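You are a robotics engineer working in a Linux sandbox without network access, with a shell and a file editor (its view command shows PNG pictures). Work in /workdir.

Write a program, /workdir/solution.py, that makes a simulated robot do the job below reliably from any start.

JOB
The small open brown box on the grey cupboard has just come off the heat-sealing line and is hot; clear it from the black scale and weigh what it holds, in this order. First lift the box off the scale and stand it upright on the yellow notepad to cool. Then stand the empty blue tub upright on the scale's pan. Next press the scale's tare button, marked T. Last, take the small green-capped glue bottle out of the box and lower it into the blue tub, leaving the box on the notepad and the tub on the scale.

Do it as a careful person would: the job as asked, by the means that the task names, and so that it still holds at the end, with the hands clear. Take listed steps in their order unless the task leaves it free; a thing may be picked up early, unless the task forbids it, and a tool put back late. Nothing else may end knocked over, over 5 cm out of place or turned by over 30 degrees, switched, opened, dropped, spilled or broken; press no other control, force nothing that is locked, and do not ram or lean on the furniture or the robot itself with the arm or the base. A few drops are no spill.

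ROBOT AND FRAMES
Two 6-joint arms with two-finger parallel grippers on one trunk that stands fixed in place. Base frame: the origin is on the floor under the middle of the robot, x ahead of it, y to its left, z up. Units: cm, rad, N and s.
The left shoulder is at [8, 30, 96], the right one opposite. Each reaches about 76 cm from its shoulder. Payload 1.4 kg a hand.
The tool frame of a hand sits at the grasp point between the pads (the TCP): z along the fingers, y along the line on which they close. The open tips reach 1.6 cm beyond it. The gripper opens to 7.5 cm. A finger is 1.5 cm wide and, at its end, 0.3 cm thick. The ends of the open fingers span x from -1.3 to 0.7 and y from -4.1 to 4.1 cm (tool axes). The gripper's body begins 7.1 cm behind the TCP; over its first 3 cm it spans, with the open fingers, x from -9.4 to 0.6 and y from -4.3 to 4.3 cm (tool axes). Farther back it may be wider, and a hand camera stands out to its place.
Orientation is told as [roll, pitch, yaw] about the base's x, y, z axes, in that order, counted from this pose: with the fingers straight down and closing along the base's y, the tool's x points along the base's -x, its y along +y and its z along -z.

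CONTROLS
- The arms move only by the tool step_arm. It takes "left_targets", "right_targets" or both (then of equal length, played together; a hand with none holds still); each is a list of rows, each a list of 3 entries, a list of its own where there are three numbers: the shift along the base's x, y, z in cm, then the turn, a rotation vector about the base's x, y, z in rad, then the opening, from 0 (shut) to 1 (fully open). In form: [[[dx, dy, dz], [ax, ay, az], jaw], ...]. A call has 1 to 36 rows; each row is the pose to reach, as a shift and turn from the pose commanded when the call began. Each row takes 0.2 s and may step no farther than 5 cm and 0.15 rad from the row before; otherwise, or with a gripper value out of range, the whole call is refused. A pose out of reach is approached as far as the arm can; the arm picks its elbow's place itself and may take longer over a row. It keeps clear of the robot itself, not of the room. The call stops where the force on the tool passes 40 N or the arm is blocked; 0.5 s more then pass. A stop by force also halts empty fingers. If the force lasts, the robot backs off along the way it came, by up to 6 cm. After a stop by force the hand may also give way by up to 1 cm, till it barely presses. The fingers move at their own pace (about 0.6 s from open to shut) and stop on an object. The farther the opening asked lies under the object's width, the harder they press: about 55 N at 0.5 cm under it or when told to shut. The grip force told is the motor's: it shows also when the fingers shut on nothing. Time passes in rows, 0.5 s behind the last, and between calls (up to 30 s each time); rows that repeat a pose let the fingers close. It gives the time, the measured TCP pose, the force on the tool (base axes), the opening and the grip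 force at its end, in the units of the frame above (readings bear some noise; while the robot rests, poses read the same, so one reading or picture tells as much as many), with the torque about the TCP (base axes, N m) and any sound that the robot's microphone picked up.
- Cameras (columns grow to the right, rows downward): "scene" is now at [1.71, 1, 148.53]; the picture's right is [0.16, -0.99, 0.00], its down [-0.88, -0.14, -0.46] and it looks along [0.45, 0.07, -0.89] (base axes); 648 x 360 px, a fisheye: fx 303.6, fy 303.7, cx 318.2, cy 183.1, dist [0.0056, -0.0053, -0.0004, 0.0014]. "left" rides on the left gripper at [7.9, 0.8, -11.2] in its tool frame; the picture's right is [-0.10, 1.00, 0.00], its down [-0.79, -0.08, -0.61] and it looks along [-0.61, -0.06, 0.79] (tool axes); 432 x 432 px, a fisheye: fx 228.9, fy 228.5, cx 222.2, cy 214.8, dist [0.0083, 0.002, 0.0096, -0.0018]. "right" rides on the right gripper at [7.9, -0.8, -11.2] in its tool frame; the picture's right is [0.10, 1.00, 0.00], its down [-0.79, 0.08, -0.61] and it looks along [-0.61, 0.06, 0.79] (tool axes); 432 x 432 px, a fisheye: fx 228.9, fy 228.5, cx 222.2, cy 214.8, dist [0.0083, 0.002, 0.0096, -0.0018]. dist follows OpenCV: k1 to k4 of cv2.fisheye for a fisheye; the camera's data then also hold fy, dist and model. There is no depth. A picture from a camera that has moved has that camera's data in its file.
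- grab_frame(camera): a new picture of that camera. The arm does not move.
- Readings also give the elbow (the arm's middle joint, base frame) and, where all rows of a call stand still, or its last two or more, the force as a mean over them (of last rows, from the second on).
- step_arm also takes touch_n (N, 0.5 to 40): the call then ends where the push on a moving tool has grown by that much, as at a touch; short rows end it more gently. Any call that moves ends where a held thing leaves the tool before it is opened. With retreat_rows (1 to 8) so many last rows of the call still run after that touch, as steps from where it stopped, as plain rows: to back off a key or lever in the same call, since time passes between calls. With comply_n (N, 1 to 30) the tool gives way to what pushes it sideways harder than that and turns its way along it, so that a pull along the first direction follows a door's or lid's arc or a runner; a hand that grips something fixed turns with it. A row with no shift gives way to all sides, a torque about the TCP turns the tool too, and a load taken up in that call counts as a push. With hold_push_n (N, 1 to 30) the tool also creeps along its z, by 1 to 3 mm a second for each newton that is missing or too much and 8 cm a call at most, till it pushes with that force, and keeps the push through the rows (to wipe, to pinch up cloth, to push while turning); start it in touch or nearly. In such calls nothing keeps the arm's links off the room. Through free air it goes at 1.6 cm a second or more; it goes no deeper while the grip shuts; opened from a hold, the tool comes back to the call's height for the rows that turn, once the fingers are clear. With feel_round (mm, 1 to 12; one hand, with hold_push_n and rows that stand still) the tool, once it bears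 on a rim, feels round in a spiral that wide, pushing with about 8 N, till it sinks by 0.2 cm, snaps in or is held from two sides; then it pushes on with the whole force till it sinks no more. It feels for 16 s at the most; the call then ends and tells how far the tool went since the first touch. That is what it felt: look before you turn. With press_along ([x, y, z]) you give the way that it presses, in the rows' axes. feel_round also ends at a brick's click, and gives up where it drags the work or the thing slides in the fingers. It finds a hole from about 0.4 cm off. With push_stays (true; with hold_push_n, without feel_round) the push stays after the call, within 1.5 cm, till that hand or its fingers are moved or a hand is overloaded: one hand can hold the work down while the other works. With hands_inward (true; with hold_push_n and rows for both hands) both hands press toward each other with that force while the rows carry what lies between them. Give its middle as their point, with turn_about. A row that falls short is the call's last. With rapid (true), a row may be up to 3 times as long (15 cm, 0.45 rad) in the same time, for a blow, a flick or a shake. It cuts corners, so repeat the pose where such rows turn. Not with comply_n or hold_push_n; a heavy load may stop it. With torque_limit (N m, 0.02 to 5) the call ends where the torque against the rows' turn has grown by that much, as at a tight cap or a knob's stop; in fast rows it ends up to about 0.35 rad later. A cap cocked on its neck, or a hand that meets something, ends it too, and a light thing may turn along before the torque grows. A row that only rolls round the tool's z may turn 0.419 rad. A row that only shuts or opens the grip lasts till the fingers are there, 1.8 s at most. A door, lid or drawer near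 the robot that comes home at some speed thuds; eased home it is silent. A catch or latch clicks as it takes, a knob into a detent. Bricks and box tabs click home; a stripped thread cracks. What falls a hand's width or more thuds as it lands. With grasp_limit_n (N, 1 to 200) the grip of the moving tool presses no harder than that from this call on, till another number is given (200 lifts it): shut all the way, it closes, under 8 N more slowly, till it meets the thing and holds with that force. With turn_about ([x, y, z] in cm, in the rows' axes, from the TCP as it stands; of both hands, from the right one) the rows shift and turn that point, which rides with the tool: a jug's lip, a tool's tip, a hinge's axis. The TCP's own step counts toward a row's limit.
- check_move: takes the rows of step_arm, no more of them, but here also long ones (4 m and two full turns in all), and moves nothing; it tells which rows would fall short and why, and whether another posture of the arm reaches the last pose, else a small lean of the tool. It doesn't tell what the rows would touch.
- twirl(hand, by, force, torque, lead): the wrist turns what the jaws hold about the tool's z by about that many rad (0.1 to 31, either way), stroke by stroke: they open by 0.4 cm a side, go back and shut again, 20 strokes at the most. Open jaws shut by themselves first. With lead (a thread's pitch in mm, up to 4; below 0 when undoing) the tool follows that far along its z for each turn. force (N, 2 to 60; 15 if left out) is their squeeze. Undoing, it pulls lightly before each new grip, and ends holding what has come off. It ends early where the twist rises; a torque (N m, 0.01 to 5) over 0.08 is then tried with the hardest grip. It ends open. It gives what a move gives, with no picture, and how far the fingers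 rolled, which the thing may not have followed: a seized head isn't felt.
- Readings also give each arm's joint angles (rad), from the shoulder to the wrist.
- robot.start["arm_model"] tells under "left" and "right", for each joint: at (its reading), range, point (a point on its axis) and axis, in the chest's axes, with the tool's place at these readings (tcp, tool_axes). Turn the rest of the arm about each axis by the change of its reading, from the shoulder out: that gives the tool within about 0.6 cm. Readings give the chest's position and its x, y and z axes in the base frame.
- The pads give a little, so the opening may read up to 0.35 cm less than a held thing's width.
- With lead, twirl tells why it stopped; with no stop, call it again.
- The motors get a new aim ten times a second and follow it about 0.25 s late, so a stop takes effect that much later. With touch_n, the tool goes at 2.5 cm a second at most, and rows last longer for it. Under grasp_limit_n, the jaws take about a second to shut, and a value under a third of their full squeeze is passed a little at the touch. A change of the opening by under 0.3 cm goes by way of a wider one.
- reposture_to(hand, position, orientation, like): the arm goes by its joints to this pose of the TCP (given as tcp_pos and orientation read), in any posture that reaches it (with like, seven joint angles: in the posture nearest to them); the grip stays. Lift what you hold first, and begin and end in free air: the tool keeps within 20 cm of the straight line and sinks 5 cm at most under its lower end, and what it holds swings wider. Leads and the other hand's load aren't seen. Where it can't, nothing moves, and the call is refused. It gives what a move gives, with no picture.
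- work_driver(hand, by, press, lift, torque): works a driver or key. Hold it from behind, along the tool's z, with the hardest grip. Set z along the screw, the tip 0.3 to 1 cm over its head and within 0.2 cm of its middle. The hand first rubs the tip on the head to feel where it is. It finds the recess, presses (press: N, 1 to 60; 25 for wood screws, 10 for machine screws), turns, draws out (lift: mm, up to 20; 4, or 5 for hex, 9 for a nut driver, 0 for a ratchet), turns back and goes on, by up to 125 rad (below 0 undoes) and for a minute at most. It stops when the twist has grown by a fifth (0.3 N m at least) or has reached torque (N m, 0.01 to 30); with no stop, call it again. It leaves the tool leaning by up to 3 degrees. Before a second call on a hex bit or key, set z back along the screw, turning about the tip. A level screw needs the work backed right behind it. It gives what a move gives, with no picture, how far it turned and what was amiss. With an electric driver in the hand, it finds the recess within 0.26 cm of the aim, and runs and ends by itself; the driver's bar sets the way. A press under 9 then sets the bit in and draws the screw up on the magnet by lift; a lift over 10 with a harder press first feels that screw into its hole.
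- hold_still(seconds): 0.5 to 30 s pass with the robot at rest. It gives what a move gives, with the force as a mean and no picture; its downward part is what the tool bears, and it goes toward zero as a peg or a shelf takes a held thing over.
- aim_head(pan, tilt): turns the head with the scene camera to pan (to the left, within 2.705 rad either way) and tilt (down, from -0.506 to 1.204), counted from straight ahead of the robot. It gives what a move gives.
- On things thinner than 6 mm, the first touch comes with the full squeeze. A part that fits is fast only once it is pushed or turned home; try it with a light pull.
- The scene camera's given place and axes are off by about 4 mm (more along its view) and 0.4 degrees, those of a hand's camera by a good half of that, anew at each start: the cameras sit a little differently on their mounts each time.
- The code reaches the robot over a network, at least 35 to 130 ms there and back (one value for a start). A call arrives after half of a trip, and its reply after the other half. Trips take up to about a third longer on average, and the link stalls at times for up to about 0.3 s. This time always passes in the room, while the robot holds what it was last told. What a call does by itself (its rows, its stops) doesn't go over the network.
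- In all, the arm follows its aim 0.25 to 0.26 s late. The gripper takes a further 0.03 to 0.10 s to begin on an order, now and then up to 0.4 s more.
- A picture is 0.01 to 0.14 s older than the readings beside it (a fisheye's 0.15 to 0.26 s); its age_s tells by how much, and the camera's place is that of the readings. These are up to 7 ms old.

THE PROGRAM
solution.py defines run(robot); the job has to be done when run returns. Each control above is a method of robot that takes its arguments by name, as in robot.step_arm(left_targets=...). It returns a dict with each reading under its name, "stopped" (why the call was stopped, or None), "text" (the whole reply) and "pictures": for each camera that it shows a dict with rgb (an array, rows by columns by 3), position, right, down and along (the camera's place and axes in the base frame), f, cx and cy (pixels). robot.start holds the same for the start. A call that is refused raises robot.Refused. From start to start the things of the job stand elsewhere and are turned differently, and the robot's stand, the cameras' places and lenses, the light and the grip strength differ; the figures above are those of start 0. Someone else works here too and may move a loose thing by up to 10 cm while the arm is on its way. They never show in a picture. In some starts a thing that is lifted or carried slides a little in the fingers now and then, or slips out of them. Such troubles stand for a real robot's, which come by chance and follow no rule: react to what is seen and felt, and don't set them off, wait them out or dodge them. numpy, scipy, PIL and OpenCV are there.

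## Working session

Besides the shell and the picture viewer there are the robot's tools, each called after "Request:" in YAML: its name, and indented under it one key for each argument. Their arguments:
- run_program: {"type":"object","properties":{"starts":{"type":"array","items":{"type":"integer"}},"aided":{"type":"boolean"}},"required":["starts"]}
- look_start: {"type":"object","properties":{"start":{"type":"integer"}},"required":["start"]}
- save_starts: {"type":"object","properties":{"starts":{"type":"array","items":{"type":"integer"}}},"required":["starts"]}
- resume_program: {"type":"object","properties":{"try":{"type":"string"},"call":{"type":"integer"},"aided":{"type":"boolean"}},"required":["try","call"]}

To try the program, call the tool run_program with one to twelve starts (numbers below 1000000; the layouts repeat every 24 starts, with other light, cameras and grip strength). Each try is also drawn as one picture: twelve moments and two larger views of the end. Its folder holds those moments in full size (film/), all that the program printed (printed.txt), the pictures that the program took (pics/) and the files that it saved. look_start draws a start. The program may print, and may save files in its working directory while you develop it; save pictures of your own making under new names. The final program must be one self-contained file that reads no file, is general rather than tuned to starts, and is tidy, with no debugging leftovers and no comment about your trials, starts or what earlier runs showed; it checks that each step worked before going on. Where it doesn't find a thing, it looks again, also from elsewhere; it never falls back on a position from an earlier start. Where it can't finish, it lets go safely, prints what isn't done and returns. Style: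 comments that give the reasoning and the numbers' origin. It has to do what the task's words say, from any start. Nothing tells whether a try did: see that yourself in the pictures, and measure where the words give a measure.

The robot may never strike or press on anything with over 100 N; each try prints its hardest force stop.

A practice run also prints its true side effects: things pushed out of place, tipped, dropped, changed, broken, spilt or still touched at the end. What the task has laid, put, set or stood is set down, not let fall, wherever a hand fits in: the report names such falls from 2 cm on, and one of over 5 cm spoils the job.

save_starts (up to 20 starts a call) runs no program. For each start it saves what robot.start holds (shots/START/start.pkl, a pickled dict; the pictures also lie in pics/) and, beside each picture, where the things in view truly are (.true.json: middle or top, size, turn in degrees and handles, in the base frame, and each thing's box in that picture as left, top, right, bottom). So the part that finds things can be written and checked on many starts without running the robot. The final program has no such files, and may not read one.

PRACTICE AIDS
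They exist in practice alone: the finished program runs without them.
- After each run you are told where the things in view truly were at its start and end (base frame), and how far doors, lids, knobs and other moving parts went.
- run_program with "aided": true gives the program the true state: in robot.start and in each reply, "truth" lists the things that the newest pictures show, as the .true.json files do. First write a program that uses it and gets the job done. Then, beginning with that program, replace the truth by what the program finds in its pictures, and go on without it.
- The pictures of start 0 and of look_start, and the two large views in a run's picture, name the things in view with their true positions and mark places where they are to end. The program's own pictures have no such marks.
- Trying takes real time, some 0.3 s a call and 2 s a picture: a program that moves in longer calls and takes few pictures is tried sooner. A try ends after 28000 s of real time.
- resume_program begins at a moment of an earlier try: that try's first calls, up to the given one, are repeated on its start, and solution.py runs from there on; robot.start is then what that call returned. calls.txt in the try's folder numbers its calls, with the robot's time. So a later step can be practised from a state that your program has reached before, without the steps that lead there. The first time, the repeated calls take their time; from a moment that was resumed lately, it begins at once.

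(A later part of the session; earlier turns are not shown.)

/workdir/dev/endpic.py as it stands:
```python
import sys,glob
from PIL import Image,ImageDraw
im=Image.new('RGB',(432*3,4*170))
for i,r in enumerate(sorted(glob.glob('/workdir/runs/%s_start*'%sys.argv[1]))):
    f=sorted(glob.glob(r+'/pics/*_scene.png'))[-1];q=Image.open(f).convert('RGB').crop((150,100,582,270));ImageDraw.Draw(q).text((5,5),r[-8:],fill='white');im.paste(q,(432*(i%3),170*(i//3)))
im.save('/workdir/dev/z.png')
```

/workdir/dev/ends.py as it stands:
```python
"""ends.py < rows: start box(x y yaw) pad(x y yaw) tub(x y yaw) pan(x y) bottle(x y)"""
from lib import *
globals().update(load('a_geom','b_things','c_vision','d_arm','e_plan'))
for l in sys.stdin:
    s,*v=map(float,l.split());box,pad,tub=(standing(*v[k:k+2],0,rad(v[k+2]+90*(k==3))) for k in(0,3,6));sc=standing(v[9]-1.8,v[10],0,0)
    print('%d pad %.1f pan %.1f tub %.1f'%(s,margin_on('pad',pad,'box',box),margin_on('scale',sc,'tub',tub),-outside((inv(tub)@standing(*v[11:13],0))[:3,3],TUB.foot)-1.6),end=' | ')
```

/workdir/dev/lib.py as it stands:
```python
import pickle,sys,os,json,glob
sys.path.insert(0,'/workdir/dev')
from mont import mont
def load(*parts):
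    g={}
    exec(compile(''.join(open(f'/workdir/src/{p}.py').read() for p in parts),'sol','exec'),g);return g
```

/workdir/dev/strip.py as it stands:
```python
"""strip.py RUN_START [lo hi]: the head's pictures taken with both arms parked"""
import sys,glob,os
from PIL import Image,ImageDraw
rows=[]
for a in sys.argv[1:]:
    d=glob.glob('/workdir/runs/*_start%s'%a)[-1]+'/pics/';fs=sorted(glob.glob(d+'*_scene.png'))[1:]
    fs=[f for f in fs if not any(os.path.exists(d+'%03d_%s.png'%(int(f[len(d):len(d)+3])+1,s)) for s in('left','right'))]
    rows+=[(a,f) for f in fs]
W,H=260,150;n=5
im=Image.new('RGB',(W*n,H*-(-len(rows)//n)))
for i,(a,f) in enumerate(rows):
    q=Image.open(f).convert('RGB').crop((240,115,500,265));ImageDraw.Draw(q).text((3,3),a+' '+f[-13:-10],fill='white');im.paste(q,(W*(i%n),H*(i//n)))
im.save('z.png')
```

Request:
run_program:
  starts: [72000,72002,72004,72006,72008,72010,72012,72014,72016,72018,72020,72022]

```text
start 72000: the program ran to its end; ended at 431 s after 274 calls; force stops 0; side effects: none; picture: runs/030_start72000/film.png
truly, at the start (base frame, cm): small open box middle [64.8, 18.0, 89.9], turned 0.0 degrees; notepad middle [66.7, -15.0, 82.4], turned 114.0 degrees; blue tub middle [75.6, 35.2, 86.4], turned 95.0 degrees; kitchen scale pan top [64.8, 18.0, 83.8], turned -90.0 degrees; kitchen scale tare button middle [54.4, 12.5, 83.9], slid to -0.0 (shut 0.0, open 0.2); glue bottle middle [64.8, 18.0, 89.4], turned 0.0 degrees; blue tray top [75.6, 35.2, 82.4], turned 95.0 degrees; label backing sheet middle [57.0, 31.0, 82.0], turned 0.0 degrees; shipping label middle [57.0, 28.3, 82.0], turned 0.0 degrees; shipping label middle [57.0, 33.7, 82.0], turned 0.0 degrees; crossed-out label middle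 [57.0, 39.1, 82.0], turned 0.0 degrees; kitchen scale middle [63.0, 18.0, 82.9], turned -90.0 degrees; lid middle [64.8, 18.0, 94.0], turned 0.0 degrees; left grey cupboard door middle [47.7, 47.3, 65.0], turned to 0.0 degrees (shut 0.0, open 108.0); right grey cupboard door middle [47.7, -7.3, 65.0], turned to 0.0 degrees (shut 0.0, open 108.0)
truly, at the end (base frame, cm): small open box middle [59.7, -17.0, 88.9], turned -65.0 degrees; notepad middle [66.7, -15.0, 82.4], turned 114.0 degrees; blue tub middle [65.2, 17.7, 88.2], turned 91.0 degrees; kitchen scale pan top [64.8, 18.0, 83.8], turned -90.0 degrees; kitchen scale tare button middle [54.4, 12.5, 83.9], slid to -0.0 (shut 0.0, open 0.2); glue bottle middle [65.8, 17.7, 89.5], turned -39.0 degrees; blue tray top [65.2, 17.7, 84.2], turned 91.0 degrees; crossed-out label middle [57.0, 39.1, 82.0], turned 0.0 degrees; shipping label middle [57.0, 33.7, 82.0], turned 0.0 degrees; label backing sheet middle [57.0, 31.0, 82.0], turned 0.0 degrees; shipping label middle [57.0, 28.3, 82.0], turned 0.0 degrees; shipping label middle [57.0, 22.9, 82.0], turned 0.0 degrees; lid middle [65.8, 17.7, 94.1], turned -39.0 degrees; left grey cupboard door middle [47.7, 47.3, 65.0], turned to 0.0 degrees (shut 0.0, open 108.0); kitchen scale middle [63.0, 18.0, 82.9], turned -90.0 degrees
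truly, parts that move: kitchen scale tare button slides from 0 (shut) to 2 (open) mm: -0 at the start, -0 to 2 on the way, -0 at the end; left grey cupboard door turns from 0 (shut) to 108 (open) degrees: 0 at the start, 0 to 0 on the way, 0 at the end; right grey cupboard door turns from 0 (shut) to 108 (open) degrees: 0 at the start, 0 to 0 on the way, 0 at the end
Done: the box is on the notepad, and the bottle is in the tub on the tared scale.

start 72002: the program ran to its end; ended at 353 s after 223 calls; force stops 0; side effects: none; picture: runs/030_start72002/film.png
truly, at the start (base frame, cm): small open box middle [64.8, 23.8, 89.9], turned 0.0 degrees; notepad middle [68.1, -11.5, 82.4], turned 179.0 degrees; blue tub middle [72.1, 42.2, 86.4], turned -89.0 degrees; kitchen scale pan top [64.8, 23.8, 83.8], turned -90.0 degrees; kitchen scale tare button middle [54.4, 18.3, 83.9], slid to -0.0 (shut 0.0, open 0.2); glue bottle middle [64.8, 23.8, 89.4], turned 0.0 degrees; shipping label middle [57.0, 33.3, 82.0], turned 0.0 degrees; label backing sheet middle [57.0, 36.0, 82.0], turned 0.0 degrees; crossed-out label middle [57.0, 44.1, 82.0], turned 0.0 degrees; kitchen scale middle [63.0, 23.8, 82.9], turned -90.0 degrees; lid middle [64.8, 23.8, 94.0], turned 0.0 degrees; left grey cupboard door middle [47.7, 52.3, 65.0], turned to 0.0 degrees (shut 0.0, open 108.0); right grey cupboard door middle [47.7, -2.3, 65.0], turned to 0.0 degrees (shut 0.0, open 108.0)
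truly, at the end (base frame, cm): small open box middle [66.2, -3.5, 88.9], turned -12.0 degrees; notepad middle [68.1, -11.5, 82.4], turned 179.0 degrees; blue tub middle [65.3, 23.7, 88.2], turned -92.0 degrees; kitchen scale pan top [64.8, 23.8, 83.8], turned -90.0 degrees; kitchen scale tare button middle [54.4, 18.3, 83.9], slid to -0.0 (shut 0.0, open 0.2); glue bottle middle [65.1, 23.6, 89.5], turned -2.0 degrees; blue tray top [65.3, 23.7, 84.2], turned -92.0 degrees; crossed-out label middle [57.0, 44.1, 82.0], turned 0.0 degrees; shipping label middle [57.0, 38.7, 82.0], turned 0.0 degrees; label backing sheet middle [57.0, 36.0, 82.0], turned 0.0 degrees; shipping label middle [57.0, 33.3, 82.0], turned 0.0 degrees; lid middle [65.1, 23.6, 94.1], turned -2.0 degrees; kitchen scale middle [63.0, 23.8, 82.9], turned -90.0 degrees; left grey cupboard door middle [47.7, 52.3, 65.0], turned to 0.0 degrees (shut 0.0, open 108.0)
truly, parts that move: kitchen scale tare button slides from 0 (shut) to 2 (open) mm: -0 at the start, -0 to 2 on the way, -0 at the end; left grey cupboard door turns from 0 (shut) to 108 (open) degrees: 0 at the start, 0 to 0 on the way, 0 at the end; right grey cupboard door turns from 0 (shut) to 108 (open) degrees: 0 at the start, 0 to 0 on the way, 0 at the end
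Done: the box is on the notepad, and the bottle is in the tub on the tared scale.

start 72004: the program ran to its end; ended at 351 s after 233 calls; force stops 0; side effects: none; picture: runs/030_start72004/film.png
truly, at the start (base frame, cm): small open box middle [64.8, -4.1, 89.9], turned 0.0 degrees; notepad middle [62.4, -34.3, 82.4], turned 44.0 degrees; blue tub middle [74.3, 27.1, 86.4], turned 70.0 degrees; kitchen scale pan top [64.8, -4.1, 83.8], turned -90.0 degrees; kitchen scale tare button middle [54.4, -9.6, 83.9], slid to -0.0 (shut 0.0, open 0.2); glue bottle middle [64.8, -4.1, 89.4], turned 0.0 degrees; blue tray top [74.3, 27.1, 82.4], turned 70.0 degrees; crossed-out label middle [57.0, 19.1, 82.1], turned 0.0 degrees; shipping label middle [57.0, 13.7, 82.0], turned 0.0 degrees; right grey cupboard door middle [47.7, -27.3, 65.0], turned to 0.0 degrees (shut 0.0, open 108.0); left grey cupboard door middle [47.7, 27.3, 65.0], turned to 0.0 degrees (shut 0.0, open 108.0); label backing sheet middle [57.0, 11.0, 82.0], turned 0.0 degrees; shipping label middle [57.0, 8.3, 82.0], turned 0.0 degrees; sponge middle [64.5, 50.8, 83.6]; shipping label middle [57.0, 2.9, 82.0], turned 0.0 degrees; kitchen scale middle [63.0, -4.1, 82.9], turned -90.0 degrees
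truly, at the end (base frame, cm): small open box middle [62.2, -33.8, 88.9], turned -64.0 degrees; notepad middle [62.4, -34.3, 82.4], turned 44.0 degrees; blue tub middle [65.3, -4.3, 88.2], turned 48.0 degrees; kitchen scale pan top [64.8, -4.1, 83.8], turned -90.0 degrees; kitchen scale tare button middle [54.4, -9.6, 83.9], slid to -0.0 (shut 0.0, open 0.2); glue bottle middle [64.7, -5.2, 89.5], turned -72.0 degrees; blue tray top [65.3, -4.2, 84.2], turned 48.0 degrees; sponge middle [64.5, 50.8, 83.6]; crossed-out label middle [57.0, 19.1, 82.0], turned 0.0 degrees; right grey cupboard door middle [47.7, -27.3, 65.0], turned to 0.0 degrees (shut 0.0, open 108.0)
truly, parts that move: kitchen scale tare button slides from 0 (shut) to 2 (open) mm: -0 at the start, -0 to 2 on the way, -0 at the end; right grey cupboard door turns from 0 (shut) to 108 (open) degrees: 0 at the start, 0 to 0 on the way, 0 at the end; left grey cupboard door turns from 0 (shut) to 108 (open) degrees: 0 at the start, 0 to 0 on the way, 0 at the end
Done: the box is on the notepad, and the bottle is in the tub on the tared scale.

start 72006: the program ran to its end; ended at 522 s after 346 calls; force stops 0; side effects: none; picture: runs/030_start72006/film.png
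truly, at the start (base frame, cm): small open box middle [64.8, -3.3, 89.9], turned 0.0 degrees; notepad middle [79.0, -28.1, 82.4], turned 91.0 degrees; blue tub middle [71.8, 27.1, 86.4], turned 66.0 degrees; kitchen scale pan top [64.8, -3.3, 83.8], turned -90.0 degrees; kitchen scale tare button middle [54.4, -8.8, 83.9], slid to -0.0 (shut 0.0, open 0.2); glue bottle middle [64.8, -3.3, 89.4], turned 0.0 degrees; blue tray top [71.8, 27.1, 82.4], turned 66.0 degrees; crossed-out label middle [57.0, 19.1, 82.1], turned 0.0 degrees; shipping label middle [57.0, 13.7, 82.0], turned 0.0 degrees; left grey cupboard door middle [47.7, 27.3, 65.0], turned to 0.0 degrees (shut 0.0, open 108.0); right grey cupboard door middle [47.7, -27.3, 65.0], turned to 0.0 degrees (shut 0.0, open 108.0); label backing sheet middle [57.0, 11.0, 82.0], turned 0.0 degrees; shipping label middle [57.0, 8.3, 82.0], turned 0.0 degrees; sponge middle [64.5, 50.8, 83.6]; shipping label middle [57.0, 2.9, 82.0], turned 0.0 degrees; kitchen scale middle [63.0, -3.3, 82.9], turned -90.0 degrees
truly, at the end (base frame, cm): small open box middle [72.7, -27.3, 88.9], turned 58.0 degrees; notepad middle [79.0, -28.1, 82.4], turned 91.0 degrees; blue tub middle [65.2, -3.4, 88.2], turned 48.0 degrees; kitchen scale pan top [64.8, -3.3, 83.8], turned -90.0 degrees; kitchen scale tare button middle [54.4, -8.8, 83.9], slid to -0.0 (shut 0.0, open 0.2); glue bottle middle [65.3, -4.1, 89.5], turned 55.0 degrees; blue tray top [65.2, -3.4, 84.2], turned 48.0 degrees; sponge middle [64.5, 50.8, 83.6]; crossed-out label middle [57.0, 19.1, 82.0], turned 0.0 degrees; shipping label middle [57.0, 13.7, 82.0], turned 0.0 degrees; right grey cupboard door middle [47.7, -27.3, 65.0], turned to 0.0 degrees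 (shut 0.0, open 108.0)
truly, parts that move: kitchen scale tare button slides from 0 (shut) to 2 (open) mm: -0 at the start, -0 to 2 on the way, -0 at the end; left grey cupboard door turns from 0 (shut) to 108 (open) degrees: 0 at the start, 0 to 0 on the way, 0 at the end; right grey cupboard door turns from 0 (shut) to 108 (open) degrees: 0 at the start, 0 to 0 on the way, 0 at the end
Setback: The tub is not where it was.
The tub has sunk to the fingertips; it is put back for a new grip.
Done: the box is on the notepad, and the bottle is in the tub on the tared scale.

start 72008: the program ran to its end; ended at 471 s after 296 calls; force stops 0; side effects: none; picture: runs/030_start72008/film.png
truly, at the start (base frame, cm): small open box middle [64.8, 14.1, 89.9], turned 0.0 degrees; notepad middle [65.5, -19.0, 82.4], turned 1.0 degrees; blue tub middle [72.6, 37.2, 86.4], turned 140.0 degrees; kitchen scale pan top [64.8, 14.1, 83.8], turned -90.0 degrees; kitchen scale tare button middle [54.4, 8.6, 83.9], slid to -0.0 (shut 0.0, open 0.2); blue tray top [72.6, 37.2, 82.4], turned 140.0 degrees; shipping label middle [57.0, 28.7, 82.0], turned 0.0 degrees; label backing sheet middle [57.0, 26.0, 82.0], turned 0.0 degrees; crossed-out label middle [57.0, 34.1, 82.0], turned 0.0 degrees; shipping label middle [57.0, 23.3, 82.0], turned 0.0 degrees; left grey cupboard door middle [47.7, 42.3, 65.0], turned to 0.0 degrees (shut 0.0, open 108.0); kitchen scale middle [63.0, 14.1, 82.9], turned -90.0 degrees; lid middle [64.8, 14.1, 94.0], turned 0.0 degrees; right grey cupboard door middle [47.7, -12.3, 65.0], turned to 0.0 degrees (shut 0.0, open 108.0); sponge middle [64.5, 65.8, 83.6]
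truly, at the end (base frame, cm): small open box middle [63.4, -11.0, 88.9], turned -9.0 degrees; notepad middle [65.5, -19.0, 82.4], turned 1.0 degrees; blue tub middle [65.9, 14.5, 88.2], turned -179.0 degrees; kitchen scale pan top [64.8, 14.1, 83.8], turned -90.0 degrees; kitchen scale tare button middle [54.4, 8.6, 83.9], slid to -0.0 (shut 0.0, open 0.2); glue bottle middle [66.5, 14.5, 89.5], turned 51.0 degrees; blue tray top [65.9, 14.5, 84.2], turned -179.0 degrees; crossed-out label middle [57.0, 34.1, 82.0], turned 0.0 degrees; shipping label middle [57.0, 28.7, 82.0], turned 0.0 degrees; label backing sheet middle [57.0, 26.0, 82.0], turned 0.0 degrees; shipping label middle [57.0, 23.3, 82.0], turned 0.0 degrees; sponge middle [64.5, 65.8, 83.6]
truly, parts that move: kitchen scale tare button slides from 0 (shut) to 2 (open) mm: -0 at the start, -0 to 2 on the way, -0 at the end; left grey cupboard door turns from 0 (shut) to 108 (open) degrees: 0 at the start, 0 to 0 on the way, 0 at the end; right grey cupboard door turns from 0 (shut) to 108 (open) degrees: 0 at the start, 0 to 0 on the way, 0 at the end
Setback: The tub is not where it was.
Done: the box is on the notepad, and the bottle is in the tub on the tared scale.

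start 72010: the program ran to its end; ended at 330 s after 220 calls; force stops 0; side effects: none; picture: runs/030_start72010/film.png
truly, at the start (base frame, cm): small open box middle [64.8, 12.7, 89.9], turned 0.0 degrees; notepad middle [74.1, -10.6, 82.4], turned -84.0 degrees; blue tub middle [72.8, 40.7, 86.4], turned -138.0 degrees; kitchen scale pan top [64.8, 12.7, 83.8], turned -90.0 degrees; kitchen scale tare button middle [54.4, 7.2, 83.9], slid to -0.0 (shut 0.0, open 0.2); glue bottle middle [64.8, 12.7, 89.4], turned 0.0 degrees; label backing sheet middle [57.0, 31.0, 82.0], turned 0.0 degrees; shipping label middle [57.0, 28.3, 82.1], turned 0.0 degrees; shipping label middle [57.0, 33.7, 82.1], turned 0.0 degrees; shipping label middle [57.0, 22.9, 82.1], turned 0.0 degrees; crossed-out label middle [57.0, 39.1, 82.1], turned 0.0 degrees; kitchen scale middle [63.0, 12.7, 82.9], turned -90.0 degrees; left grey cupboard door middle [47.7, 47.3, 65.0], turned to 0.0 degrees (shut 0.0, open 108.0); lid middle [64.8, 12.7, 93.9], turned 0.0 degrees; right grey cupboard door middle [47.7, -7.3, 65.0], turned to 0.0 degrees (shut 0.0, open 108.0)
truly, at the end (base frame, cm): small open box middle [66.0, -6.1, 88.9], turned -5.0 degrees; notepad middle [74.1, -10.6, 82.4], turned -84.0 degrees; blue tub middle [65.4, 12.6, 88.2], turned 179.0 degrees; kitchen scale pan top [64.8, 12.7, 83.8], turned -90.0 degrees; kitchen scale tare button middle [54.4, 7.2, 83.9], slid to -0.0 (shut 0.0, open 0.2); glue bottle middle [65.7, 12.4, 89.5], turned -12.0 degrees; blue tray top [65.4, 12.6, 84.2], turned 179.0 degrees; crossed-out label middle [57.0, 39.1, 82.1], turned 0.0 degrees; shipping label middle [57.0, 33.7, 82.1], turned 0.0 degrees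; label backing sheet middle [57.0, 31.0, 82.0], turned 0.0 degrees; shipping label middle [57.0, 28.3, 82.1], turned 0.0 degrees; shipping label middle [57.0, 22.9, 82.1], turned 0.0 degrees
truly, parts that move: kitchen scale tare button slides from 0 (shut) to 2 (open) mm: -0 at the start, -0 to 2 on the way, -0 at the end; left grey cupboard door turns from 0 (shut) to 108 (open) degrees: 0 at the start, 0 to 0 on the way, 0 at the end; right grey cupboard door turns from 0 (shut) to 108 (open) degrees: 0 at the start, 0 to 0 on the way, 0 at the end
Done: the box is on the notepad, and the bottle is in the tub on the tared scale.

start 72012: the program ran to its end; ended at 383 s after 236 calls; force stops 0; side effects: none; picture: runs/030_start72012/film.png
truly, at the start (base frame, cm): small open box middle [64.8, 17.3, 89.9], turned 0.0 degrees; notepad middle [65.8, -18.6, 82.4], turned 2.0 degrees; blue tub middle [72.9, 43.4, 86.4], turned 110.0 degrees; kitchen scale pan top [64.8, 17.3, 83.8], turned -90.0 degrees; kitchen scale tare button middle [54.4, 11.8, 83.9], slid to -0.0 (shut 0.0, open 0.2); glue bottle middle [64.8, 17.3, 89.4], turned 0.0 degrees; label backing sheet middle [57.0, 31.0, 82.0], turned 0.0 degrees; shipping label middle [57.0, 28.3, 82.0], turned 0.0 degrees; shipping label middle [57.0, 33.7, 82.0], turned 0.0 degrees; crossed-out label middle [57.0, 39.1, 82.0], turned 0.0 degrees; kitchen scale middle [63.0, 17.3, 82.9], turned -90.0 degrees; lid middle [64.8, 17.3, 94.0], turned 0.0 degrees; left grey cupboard door middle [47.7, 47.3, 65.0], turned to 0.0 degrees (shut 0.0, open 108.0); right grey cupboard door middle [47.7, -7.3, 65.0], turned to 0.0 degrees (shut 0.0, open 108.0)
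truly, at the end (base frame, cm): small open box middle [64.1, -12.7, 88.9], turned -38.0 degrees; notepad middle [65.8, -18.6, 82.4], turned 2.0 degrees; blue tub middle [65.4, 17.1, 88.2], turned 90.0 degrees; kitchen scale pan top [64.8, 17.3, 83.8], turned -90.0 degrees; kitchen scale tare button middle [54.4, 11.8, 83.9], slid to -0.0 (shut 0.0, open 0.2); glue bottle middle [65.6, 17.1, 89.5], turned -10.0 degrees; blue tray top [65.4, 17.1, 84.2], turned 90.0 degrees; crossed-out label middle [57.0, 39.1, 82.0], turned 0.0 degrees; shipping label middle [57.0, 33.7, 82.0], turned 0.0 degrees; label backing sheet middle [57.0, 31.0, 82.0], turned 0.0 degrees; shipping label middle [57.0, 28.3, 82.0], turned 0.0 degrees; shipping label middle [57.0, 22.9, 82.0], turned 0.0 degrees; lid middle [65.6, 17.1, 94.1], turned -10.0 degrees; left grey cupboard door middle [47.7, 47.3, 65.0], turned to 0.0 degrees (shut 0.0, open 108.0); kitchen scale middle [63.0, 17.3, 82.9], turned -90.0 degrees
truly, parts that move: kitchen scale tare button slides from 0 (shut) to 2 (open) mm: -0 at the start, -0 to 2 on the way, -0 at the end; left grey cupboard door turns from 0 (shut) to 108 (open) degrees: 0 at the start, 0 to 0 on the way, 0 at the end; right grey cupboard door turns from 0 (shut) to 108 (open) degrees: 0 at the start, 0 to 0 on the way, 0 at the end
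Done: the box is on the notepad, and the bottle is in the tub on the tared scale.

start 72014: the program ran to its end; ended at 347 s after 230 calls; force stops 0; side effects: none; picture: runs/030_start72014/film.png
truly, at the start (base frame, cm): small open box middle [64.8, 17.5, 89.9], turned 0.0 degrees; notepad middle [64.8, -7.9, 82.4], turned 108.0 degrees; blue tub middle [73.8, 45.7, 86.4], turned -123.0 degrees; kitchen scale pan top [64.8, 17.5, 83.8], turned -90.0 degrees; kitchen scale tare button middle [54.4, 12.0, 83.9], slid to -0.0 (shut 0.0, open 0.2); glue bottle middle [64.8, 17.5, 89.4], turned 0.0 degrees; label backing sheet middle [57.0, 31.0, 82.0], turned 0.0 degrees; shipping label middle [57.0, 28.3, 82.0], turned 0.0 degrees; shipping label middle [57.0, 33.7, 82.0], turned 0.0 degrees; crossed-out label middle [57.0, 39.1, 82.0], turned 0.0 degrees; kitchen scale middle [63.0, 17.5, 82.9], turned -90.0 degrees; lid middle [64.8, 17.5, 94.0], turned 0.0 degrees; left grey cupboard door middle [47.7, 47.3, 65.0], turned to 0.0 degrees (shut 0.0, open 108.0); right grey cupboard door middle [47.7, -7.3, 65.0], turned to 0.0 degrees (shut 0.0, open 108.0)
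truly, at the end (base frame, cm): small open box middle [59.4, -10.2, 88.9], turned -52.0 degrees; notepad middle [64.8, -7.9, 82.4], turned 108.0 degrees; blue tub middle [65.4, 17.2, 88.2], turned 179.0 degrees; kitchen scale pan top [64.8, 17.5, 83.8], turned -90.0 degrees; kitchen scale tare button middle [54.4, 12.0, 83.9], slid to -0.0 (shut 0.0, open 0.2); glue bottle middle [65.8, 17.2, 89.5], turned -11.0 degrees; blue tray top [65.4, 17.2, 84.2], turned 179.0 degrees; crossed-out label middle [57.0, 39.1, 82.0], turned 0.0 degrees; shipping label middle [57.0, 33.7, 82.0], turned 0.0 degrees; label backing sheet middle [57.0, 31.0, 82.0], turned 0.0 degrees; shipping label middle [57.0, 28.3, 82.0], turned 0.0 degrees; lid middle [65.8, 17.2, 94.1], turned -11.0 degrees; left grey cupboard door middle [47.7, 47.3, 65.0], turned to 0.0 degrees (shut 0.0, open 108.0)
truly, parts that move: kitchen scale tare button slides from 0 (shut) to 2 (open) mm: -0 at the start, -0 to 2 on the way, -0 at the end; left grey cupboard door turns from 0 (shut) to 108 (open) degrees: 0 at the start, 0 to 0 on the way, 0 at the end; right grey cupboard door turns from 0 (shut) to 108 (open) degrees: 0 at the start, 0 to 0 on the way, 0 at the end
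Done: the box is on the notepad, and the bottle is in the tub on the tared scale.

start 72016: the program ran to its end; ended at 340 s after 223 calls; force stops 0; side effects: none; picture: runs/030_start72016/film.png
truly, at the start (base frame, cm): small open box middle [64.8, -1.1, 89.9], turned 0.0 degrees; notepad middle [62.0, -24.6, 82.4], turned 101.0 degrees; blue tub middle [74.5, 28.6, 86.4], turned 100.0 degrees; kitchen scale pan top [64.8, -1.1, 83.8], turned -90.0 degrees; kitchen scale tare button middle [54.4, -6.6, 83.9], slid to -0.0 (shut 0.0, open 0.2); glue bottle middle [64.8, -1.1, 89.4], turned 0.0 degrees; blue tray top [74.5, 28.6, 82.4], turned 100.0 degrees; crossed-out label middle [57.0, 19.1, 82.0], turned 0.0 degrees; shipping label middle [57.0, 13.7, 82.0], turned 0.0 degrees; right grey cupboard door middle [47.7, -27.3, 65.0], turned to 0.0 degrees (shut 0.0, open 108.0); left grey cupboard door middle [47.7, 27.3, 65.0], turned to 0.0 degrees (shut 0.0, open 108.0); label backing sheet middle [57.0, 11.0, 82.0], turned 0.0 degrees; shipping label middle [57.0, 8.3, 82.0], turned 0.0 degrees; sponge middle [64.5, 50.8, 83.6]; shipping label middle [57.0, 2.9, 82.0], turned 0.0 degrees; kitchen scale middle [63.0, -1.1, 82.9], turned -90.0 degrees
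truly, at the end (base frame, cm): small open box middle [62.2, -24.8, 88.9], turned 2.0 degrees; notepad middle [62.0, -24.6, 82.4], turned 101.0 degrees; blue tub middle [65.6, -1.6, 88.2], turned 89.0 degrees; kitchen scale pan top [64.8, -1.1, 83.8], turned -90.0 degrees; kitchen scale tare button middle [54.4, -6.6, 83.9], slid to -0.0 (shut 0.0, open 0.2); glue bottle middle [66.0, -2.7, 89.5], turned 29.0 degrees; blue tray top [65.6, -1.6, 84.2], turned 89.0 degrees; sponge middle [64.5, 50.8, 83.6]; crossed-out label middle [57.0, 19.1, 82.0], turned 0.0 degrees; shipping label middle [57.0, 13.7, 82.0], turned 0.0 degrees
truly, parts that move: kitchen scale tare button slides from 0 (shut) to 2 (open) mm: -0 at the start, -0 to 2 on the way, -0 at the end; right grey cupboard door turns from 0 (shut) to 108 (open) degrees: 0 at the start, 0 to 0 on the way, 0 at the end; left grey cupboard door turns from 0 (shut) to 108 (open) degrees: 0 at the start, 0 to 0 on the way, 0 at the end
Done: the box is on the notepad, and the bottle is in the tub on the tared scale.

start 72018: the program ran to its end; ended at 380 s after 229 calls; force stops 0; side effects: none; picture: runs/030_start72018/film.png
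truly, at the start (base frame, cm): small open box middle [64.8, 12.1, 89.9], turned 0.0 degrees; notepad middle [76.0, -16.8, 82.4], turned 66.0 degrees; blue tub middle [66.0, 32.9, 86.4], turned 96.0 degrees; kitchen scale pan top [64.8, 12.1, 83.8], turned -90.0 degrees; kitchen scale tare button middle [54.4, 6.6, 83.9], slid to -0.0 (shut 0.0, open 0.2); glue bottle middle [64.8, 12.1, 89.4], turned 0.0 degrees; blue tray top [66.0, 32.9, 82.4], turned 96.0 degrees; shipping label middle [57.0, 28.7, 82.0], turned 0.0 degrees; crossed-out label middle [57.0, 34.1, 82.0], turned 0.0 degrees; label backing sheet middle [57.0, 26.0, 82.0], turned 0.0 degrees; shipping label middle [57.0, 23.3, 82.0], turned 0.0 degrees; left grey cupboard door middle [47.7, 42.3, 65.0], turned to 0.0 degrees (shut 0.0, open 108.0); kitchen scale middle [63.0, 12.1, 82.9], turned -90.0 degrees; right grey cupboard door middle [47.7, -12.3, 65.0], turned to 0.0 degrees (shut 0.0, open 108.0); lid middle [64.8, 12.1, 94.0], turned 0.0 degrees; sponge middle [64.5, 65.8, 83.6]
truly, at the end (base frame, cm): small open box middle [72.6, -15.1, 88.9], turned 5.0 degrees; notepad middle [76.0, -16.8, 82.4], turned 66.0 degrees; blue tub middle [65.4, 12.0, 88.2], turned 51.0 degrees; kitchen scale pan top [64.8, 12.1, 83.8], turned -90.0 degrees; kitchen scale tare button middle [54.4, 6.6, 83.9], slid to -0.0 (shut 0.0, open 0.2); glue bottle middle [64.3, 10.2, 89.5], turned 32.0 degrees; blue tray top [65.4, 12.0, 84.2], turned 51.0 degrees; crossed-out label middle [57.0, 34.1, 82.0], turned 0.0 degrees; shipping label middle [57.0, 28.7, 82.0], turned 0.0 degrees; label backing sheet middle [57.0, 26.0, 82.0], turned 0.0 degrees; shipping label middle [57.0, 23.3, 82.0], turned 0.0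 degrees; left grey cupboard door middle [47.7, 42.3, 65.0], turned to 0.0 degrees (shut 0.0, open 108.0); sponge middle [64.5, 65.8, 83.6]
truly, parts that move: kitchen scale tare button slides from 0 (shut) to 2 (open) mm: -0 at the start, -0 to 2 on the way, -0 at the end; left grey cupboard door turns from 0 (shut) to 108 (open) degrees: 0 at the start, 0 to 0 on the way, 0 at the end; right grey cupboard door turns from 0 (shut) to 108 (open) degrees: 0 at the start, 0 to 0 on the way, 0 at the end
Setback: The tub is not where it was.
Done: the box is on the notepad, and the bottle is in the tub on the tared scale.

start 72020: the program ran to its end; ended at 368 s after 232 calls; force stops 0; side effects: none; picture: runs/030_start72020/film.png
truly, at the start (base frame, cm): small open box middle [64.8, 12.8, 89.9], turned 0.0 degrees; notepad middle [68.8, -13.6, 82.4], turned -82.0 degrees; blue tub middle [71.8, 35.4, 86.4], turned 119.0 degrees; kitchen scale pan top [64.8, 12.8, 83.8], turned -90.0 degrees; kitchen scale tare button middle [54.4, 7.3, 83.9], slid to -0.0 (shut 0.0, open 0.2); glue bottle middle [64.8, 12.8, 89.4], turned 0.0 degrees; blue tray top [71.8, 35.4, 82.4], turned 119.0 degrees; shipping label middle [57.0, 28.7, 82.0], turned 0.0 degrees; label backing sheet middle [57.0, 26.0, 82.0], turned 0.0 degrees; crossed-out label middle [57.0, 34.1, 82.0], turned 0.0 degrees; shipping label middle [57.0, 23.3, 82.0], turned 0.0 degrees; left grey cupboard door middle [47.7, 42.3, 65.0], turned to 0.0 degrees (shut 0.0, open 108.0); kitchen scale middle [63.0, 12.8, 82.9], turned -90.0 degrees; right grey cupboard door middle [47.7, -12.3, 65.0], turned to 0.0 degrees (shut 0.0, open 108.0); lid middle [64.8, 12.8, 94.0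], turned 0.0 degrees; sponge middle [64.5, 65.8, 83.6]
truly, at the end (base frame, cm): small open box middle [64.2, -12.1, 88.9], turned -13.0 degrees; notepad middle [68.8, -13.6, 82.4], turned -82.0 degrees; blue tub middle [65.9, 12.4, 88.2], turned 79.0 degrees; kitchen scale pan top [64.8, 12.8, 83.8], turned -90.0 degrees; kitchen scale tare button middle [54.4, 7.3, 83.9], slid to -0.0 (shut 0.0, open 0.2); glue bottle middle [65.1, 9.5, 89.5], turned 29.0 degrees; blue tray top [65.9, 12.4, 84.2], turned 79.0 degrees; crossed-out label middle [57.0, 34.1, 82.0], turned 0.0 degrees; shipping label middle [57.0, 28.7, 82.0], turned 0.0 degrees; label backing sheet middle [57.0, 26.0, 82.0], turned 0.0 degrees; shipping label middle [57.0, 23.3, 82.0], turned 0.0 degrees; left grey cupboard door middle [47.7, 42.3, 65.0], turned to 0.0 degrees (shut 0.0, open 108.0); sponge middle [64.5, 65.8, 83.6]
truly, parts that move: kitchen scale tare button slides from 0 (shut) to 2 (open) mm: -0 at the start, -0 to 2 on the way, -0 at the end; left grey cupboard door turns from 0 (shut) to 108 (open) degrees: 0 at the start, 0 to 0 on the way, 0 at the end; right grey cupboard door turns from 0 (shut) to 108 (open) degrees: 0 at the start, 0 to 0 on the way, 0 at the end
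Setback: The tub is not where it was.
Done: the box is on the notepad, and the bottle is in the tub on the tared scale.

start 72022: the program ran to its end; ended at 341 s after 225 calls; force stops 0; side effects: none; picture: runs/030_start72022/film.png
truly, at the start (base frame, cm): small open box middle [64.8, 3.7, 89.9], turned 0.0 degrees; notepad middle [72.4, -31.0, 82.4], turned -152.0 degrees; blue tub middle [73.4, 38.4, 86.4], turned -116.0 degrees; kitchen scale pan top [64.8, 3.7, 83.8], turned -90.0 degrees; kitchen scale tare button middle [54.4, -1.8, 83.9], slid to -0.0 (shut 0.0, open 0.2); glue bottle middle [64.8, 3.7, 89.4], turned 0.0 degrees; blue tray top [73.4, 38.4, 82.4], turned -116.0 degrees; crossed-out label middle [57.0, 29.1, 82.1], turned 0.0 degrees; shipping label middle [57.0, 23.7, 82.1], turned 0.0 degrees; label backing sheet middle [57.0, 21.0, 82.0], turned 0.0 degrees; shipping label middle [57.0, 18.3, 82.1], turned 0.0 degrees; shipping label middle [57.0, 12.9, 82.1], turned 0.0 degrees; left grey cupboard door middle [47.7, 37.3, 65.0], turned to 0.0 degrees (shut 0.0, open 108.0); right grey cupboard door middle [47.7, -17.3, 65.0], turned to 0.0 degrees (shut 0.0, open 108.0); kitchen scale middle [63.0, 3.7, 82.9], turned -90.0 degrees; lid middle [64.8, 3.7, 94.0], turned 0.0 degrees
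truly, at the end (base frame, cm): small open box middle [72.8, -30.9, 88.9], turned -3.0 degrees; notepad middle [72.4, -31.0, 82.4], turned -153.0 degrees; blue tub middle [65.4, 3.6, 88.2], turned -131.0 degrees; kitchen scale pan top [64.8, 3.7, 83.8], turned -90.0 degrees; kitchen scale tare button middle [54.4, -1.8, 83.9], slid to -0.0 (shut 0.0, open 0.2); glue bottle middle [64.8, 2.6, 89.5], turned 28.0 degrees; blue tray top [65.4, 3.6, 84.2], turned -131.0 degrees; crossed-out label middle [57.0, 29.1, 82.1], turned 0.0 degrees; shipping label middle [57.0, 23.7, 82.1], turned 0.0 degrees; label backing sheet middle [57.0, 21.0, 82.0], turned 0.0 degrees; sponge middle [64.5, 60.8, 83.6]; shipping label middle [57.0, 18.3, 82.1], turned 0.0 degrees; left grey cupboard door middle [47.7, 37.3, 65.0], turned to 0.0 degrees (shut 0.0, open 108.0)
truly, parts that move: kitchen scale tare button slides from 0 (shut) to 2 (open) mm: -0 at the start, -0 to 2 on the way, -0 at the end; left grey cupboard door turns from 0 (shut) to 108 (open) degrees: 0 at the start, 0 to 0 on the way, 0 at the end; right grey cupboard door turns from 0 (shut) to 108 (open) degrees: 0 at the start, 0 to 0 on the way, 0 at the end
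Done: the box is on the notepad, and the bottle is in the tub on the tared scale.
```

```bash
cd /workdir/dev; python3 ends.py <<'E'
72000 59.7 -17.0 -65 66.7 -15.0 114 65.2 17.7 91 64.8 18.0 65.8 17.7
72002 66.2 -3.5 -12 68.1 -11.5 179 65.3 23.7 -92 64.8 23.8 65.1 23.6
72004 62.2 -33.8 -64 62.4 -34.3 44 65.3 -4.3 48 64.8 -4.1 64.7 -5.2
72006 72.7 -27.3 58 79.0 -28.1 91 65.2 -3.4 48 64.8 -3.3 65.3 -4.1
72008 63.4 -11.0 -9 65.5 -19.0 1 65.9 14.5 -179 64.8 14.1 66.5 14.5
72010 66.0 -6.1 -5 74.1 -10.6 -84 65.4 12.6 179 64.8 12.7 65.7 12.4
72012 64.1 -12.7 -38 65.8 -18.6 2 65.4 17.1 90 64.8 17.3 65.6 17.1
72014 59.4 -10.2 -52 64.8 -7.9 108 65.4 17.2 179 64.8 17.5 65.8 17.2
72016 62.2 -24.8 2 62.0 -24.6 101 65.6 -1.6 89 64.8 -1.1 66.0 -2.7
72018 72.6 -15.1 5 76.0 -16.8 66 65.4 12.0 51 64.8 12.1 64.3 10.2
72020 64.2 -12.1 -13 68.8 -13.6 -82 65.9 12.4 79 64.8 12.8 65.1 9.5
72022 72.8 -30.9 -3 72.4 -31.0 -153 65.4 3.6 -131 64.8 3.7 64.8 2.6
E
python3 strip.py 72006 72008 72018 72020; cp z.png z2.png; python3 endpic.py 030
```

```text
72000 pad 2.9 pan 1.3 tub 1.0 | 72002 pad 1.3 pan 1.5 tub 1.4 | 72004 pad 4.4 pan 0.4 tub 1.5 | 72006 pad 1.6 pan 0.5 tub 1.1 | 72008 pad 1.4 pan 0.2 tub 1.6 | 72010 pad -0.1 pan 0.7 tub 1.4 | 72012 pad 1.4 pan 1.5 tub 1.4 | 72014 pad 2.5 pan 0.7 tub 1.6 | 72016 pad 5.2 pan 1.1 tub 1.2 | 72018 pad 3.4 pan 0.4 tub 1.3 | 72020 pad 2.2 pan 0.8 tub 1.0 | 72022 pad 2.4 pan 0.3 tub 1.4 | 
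```

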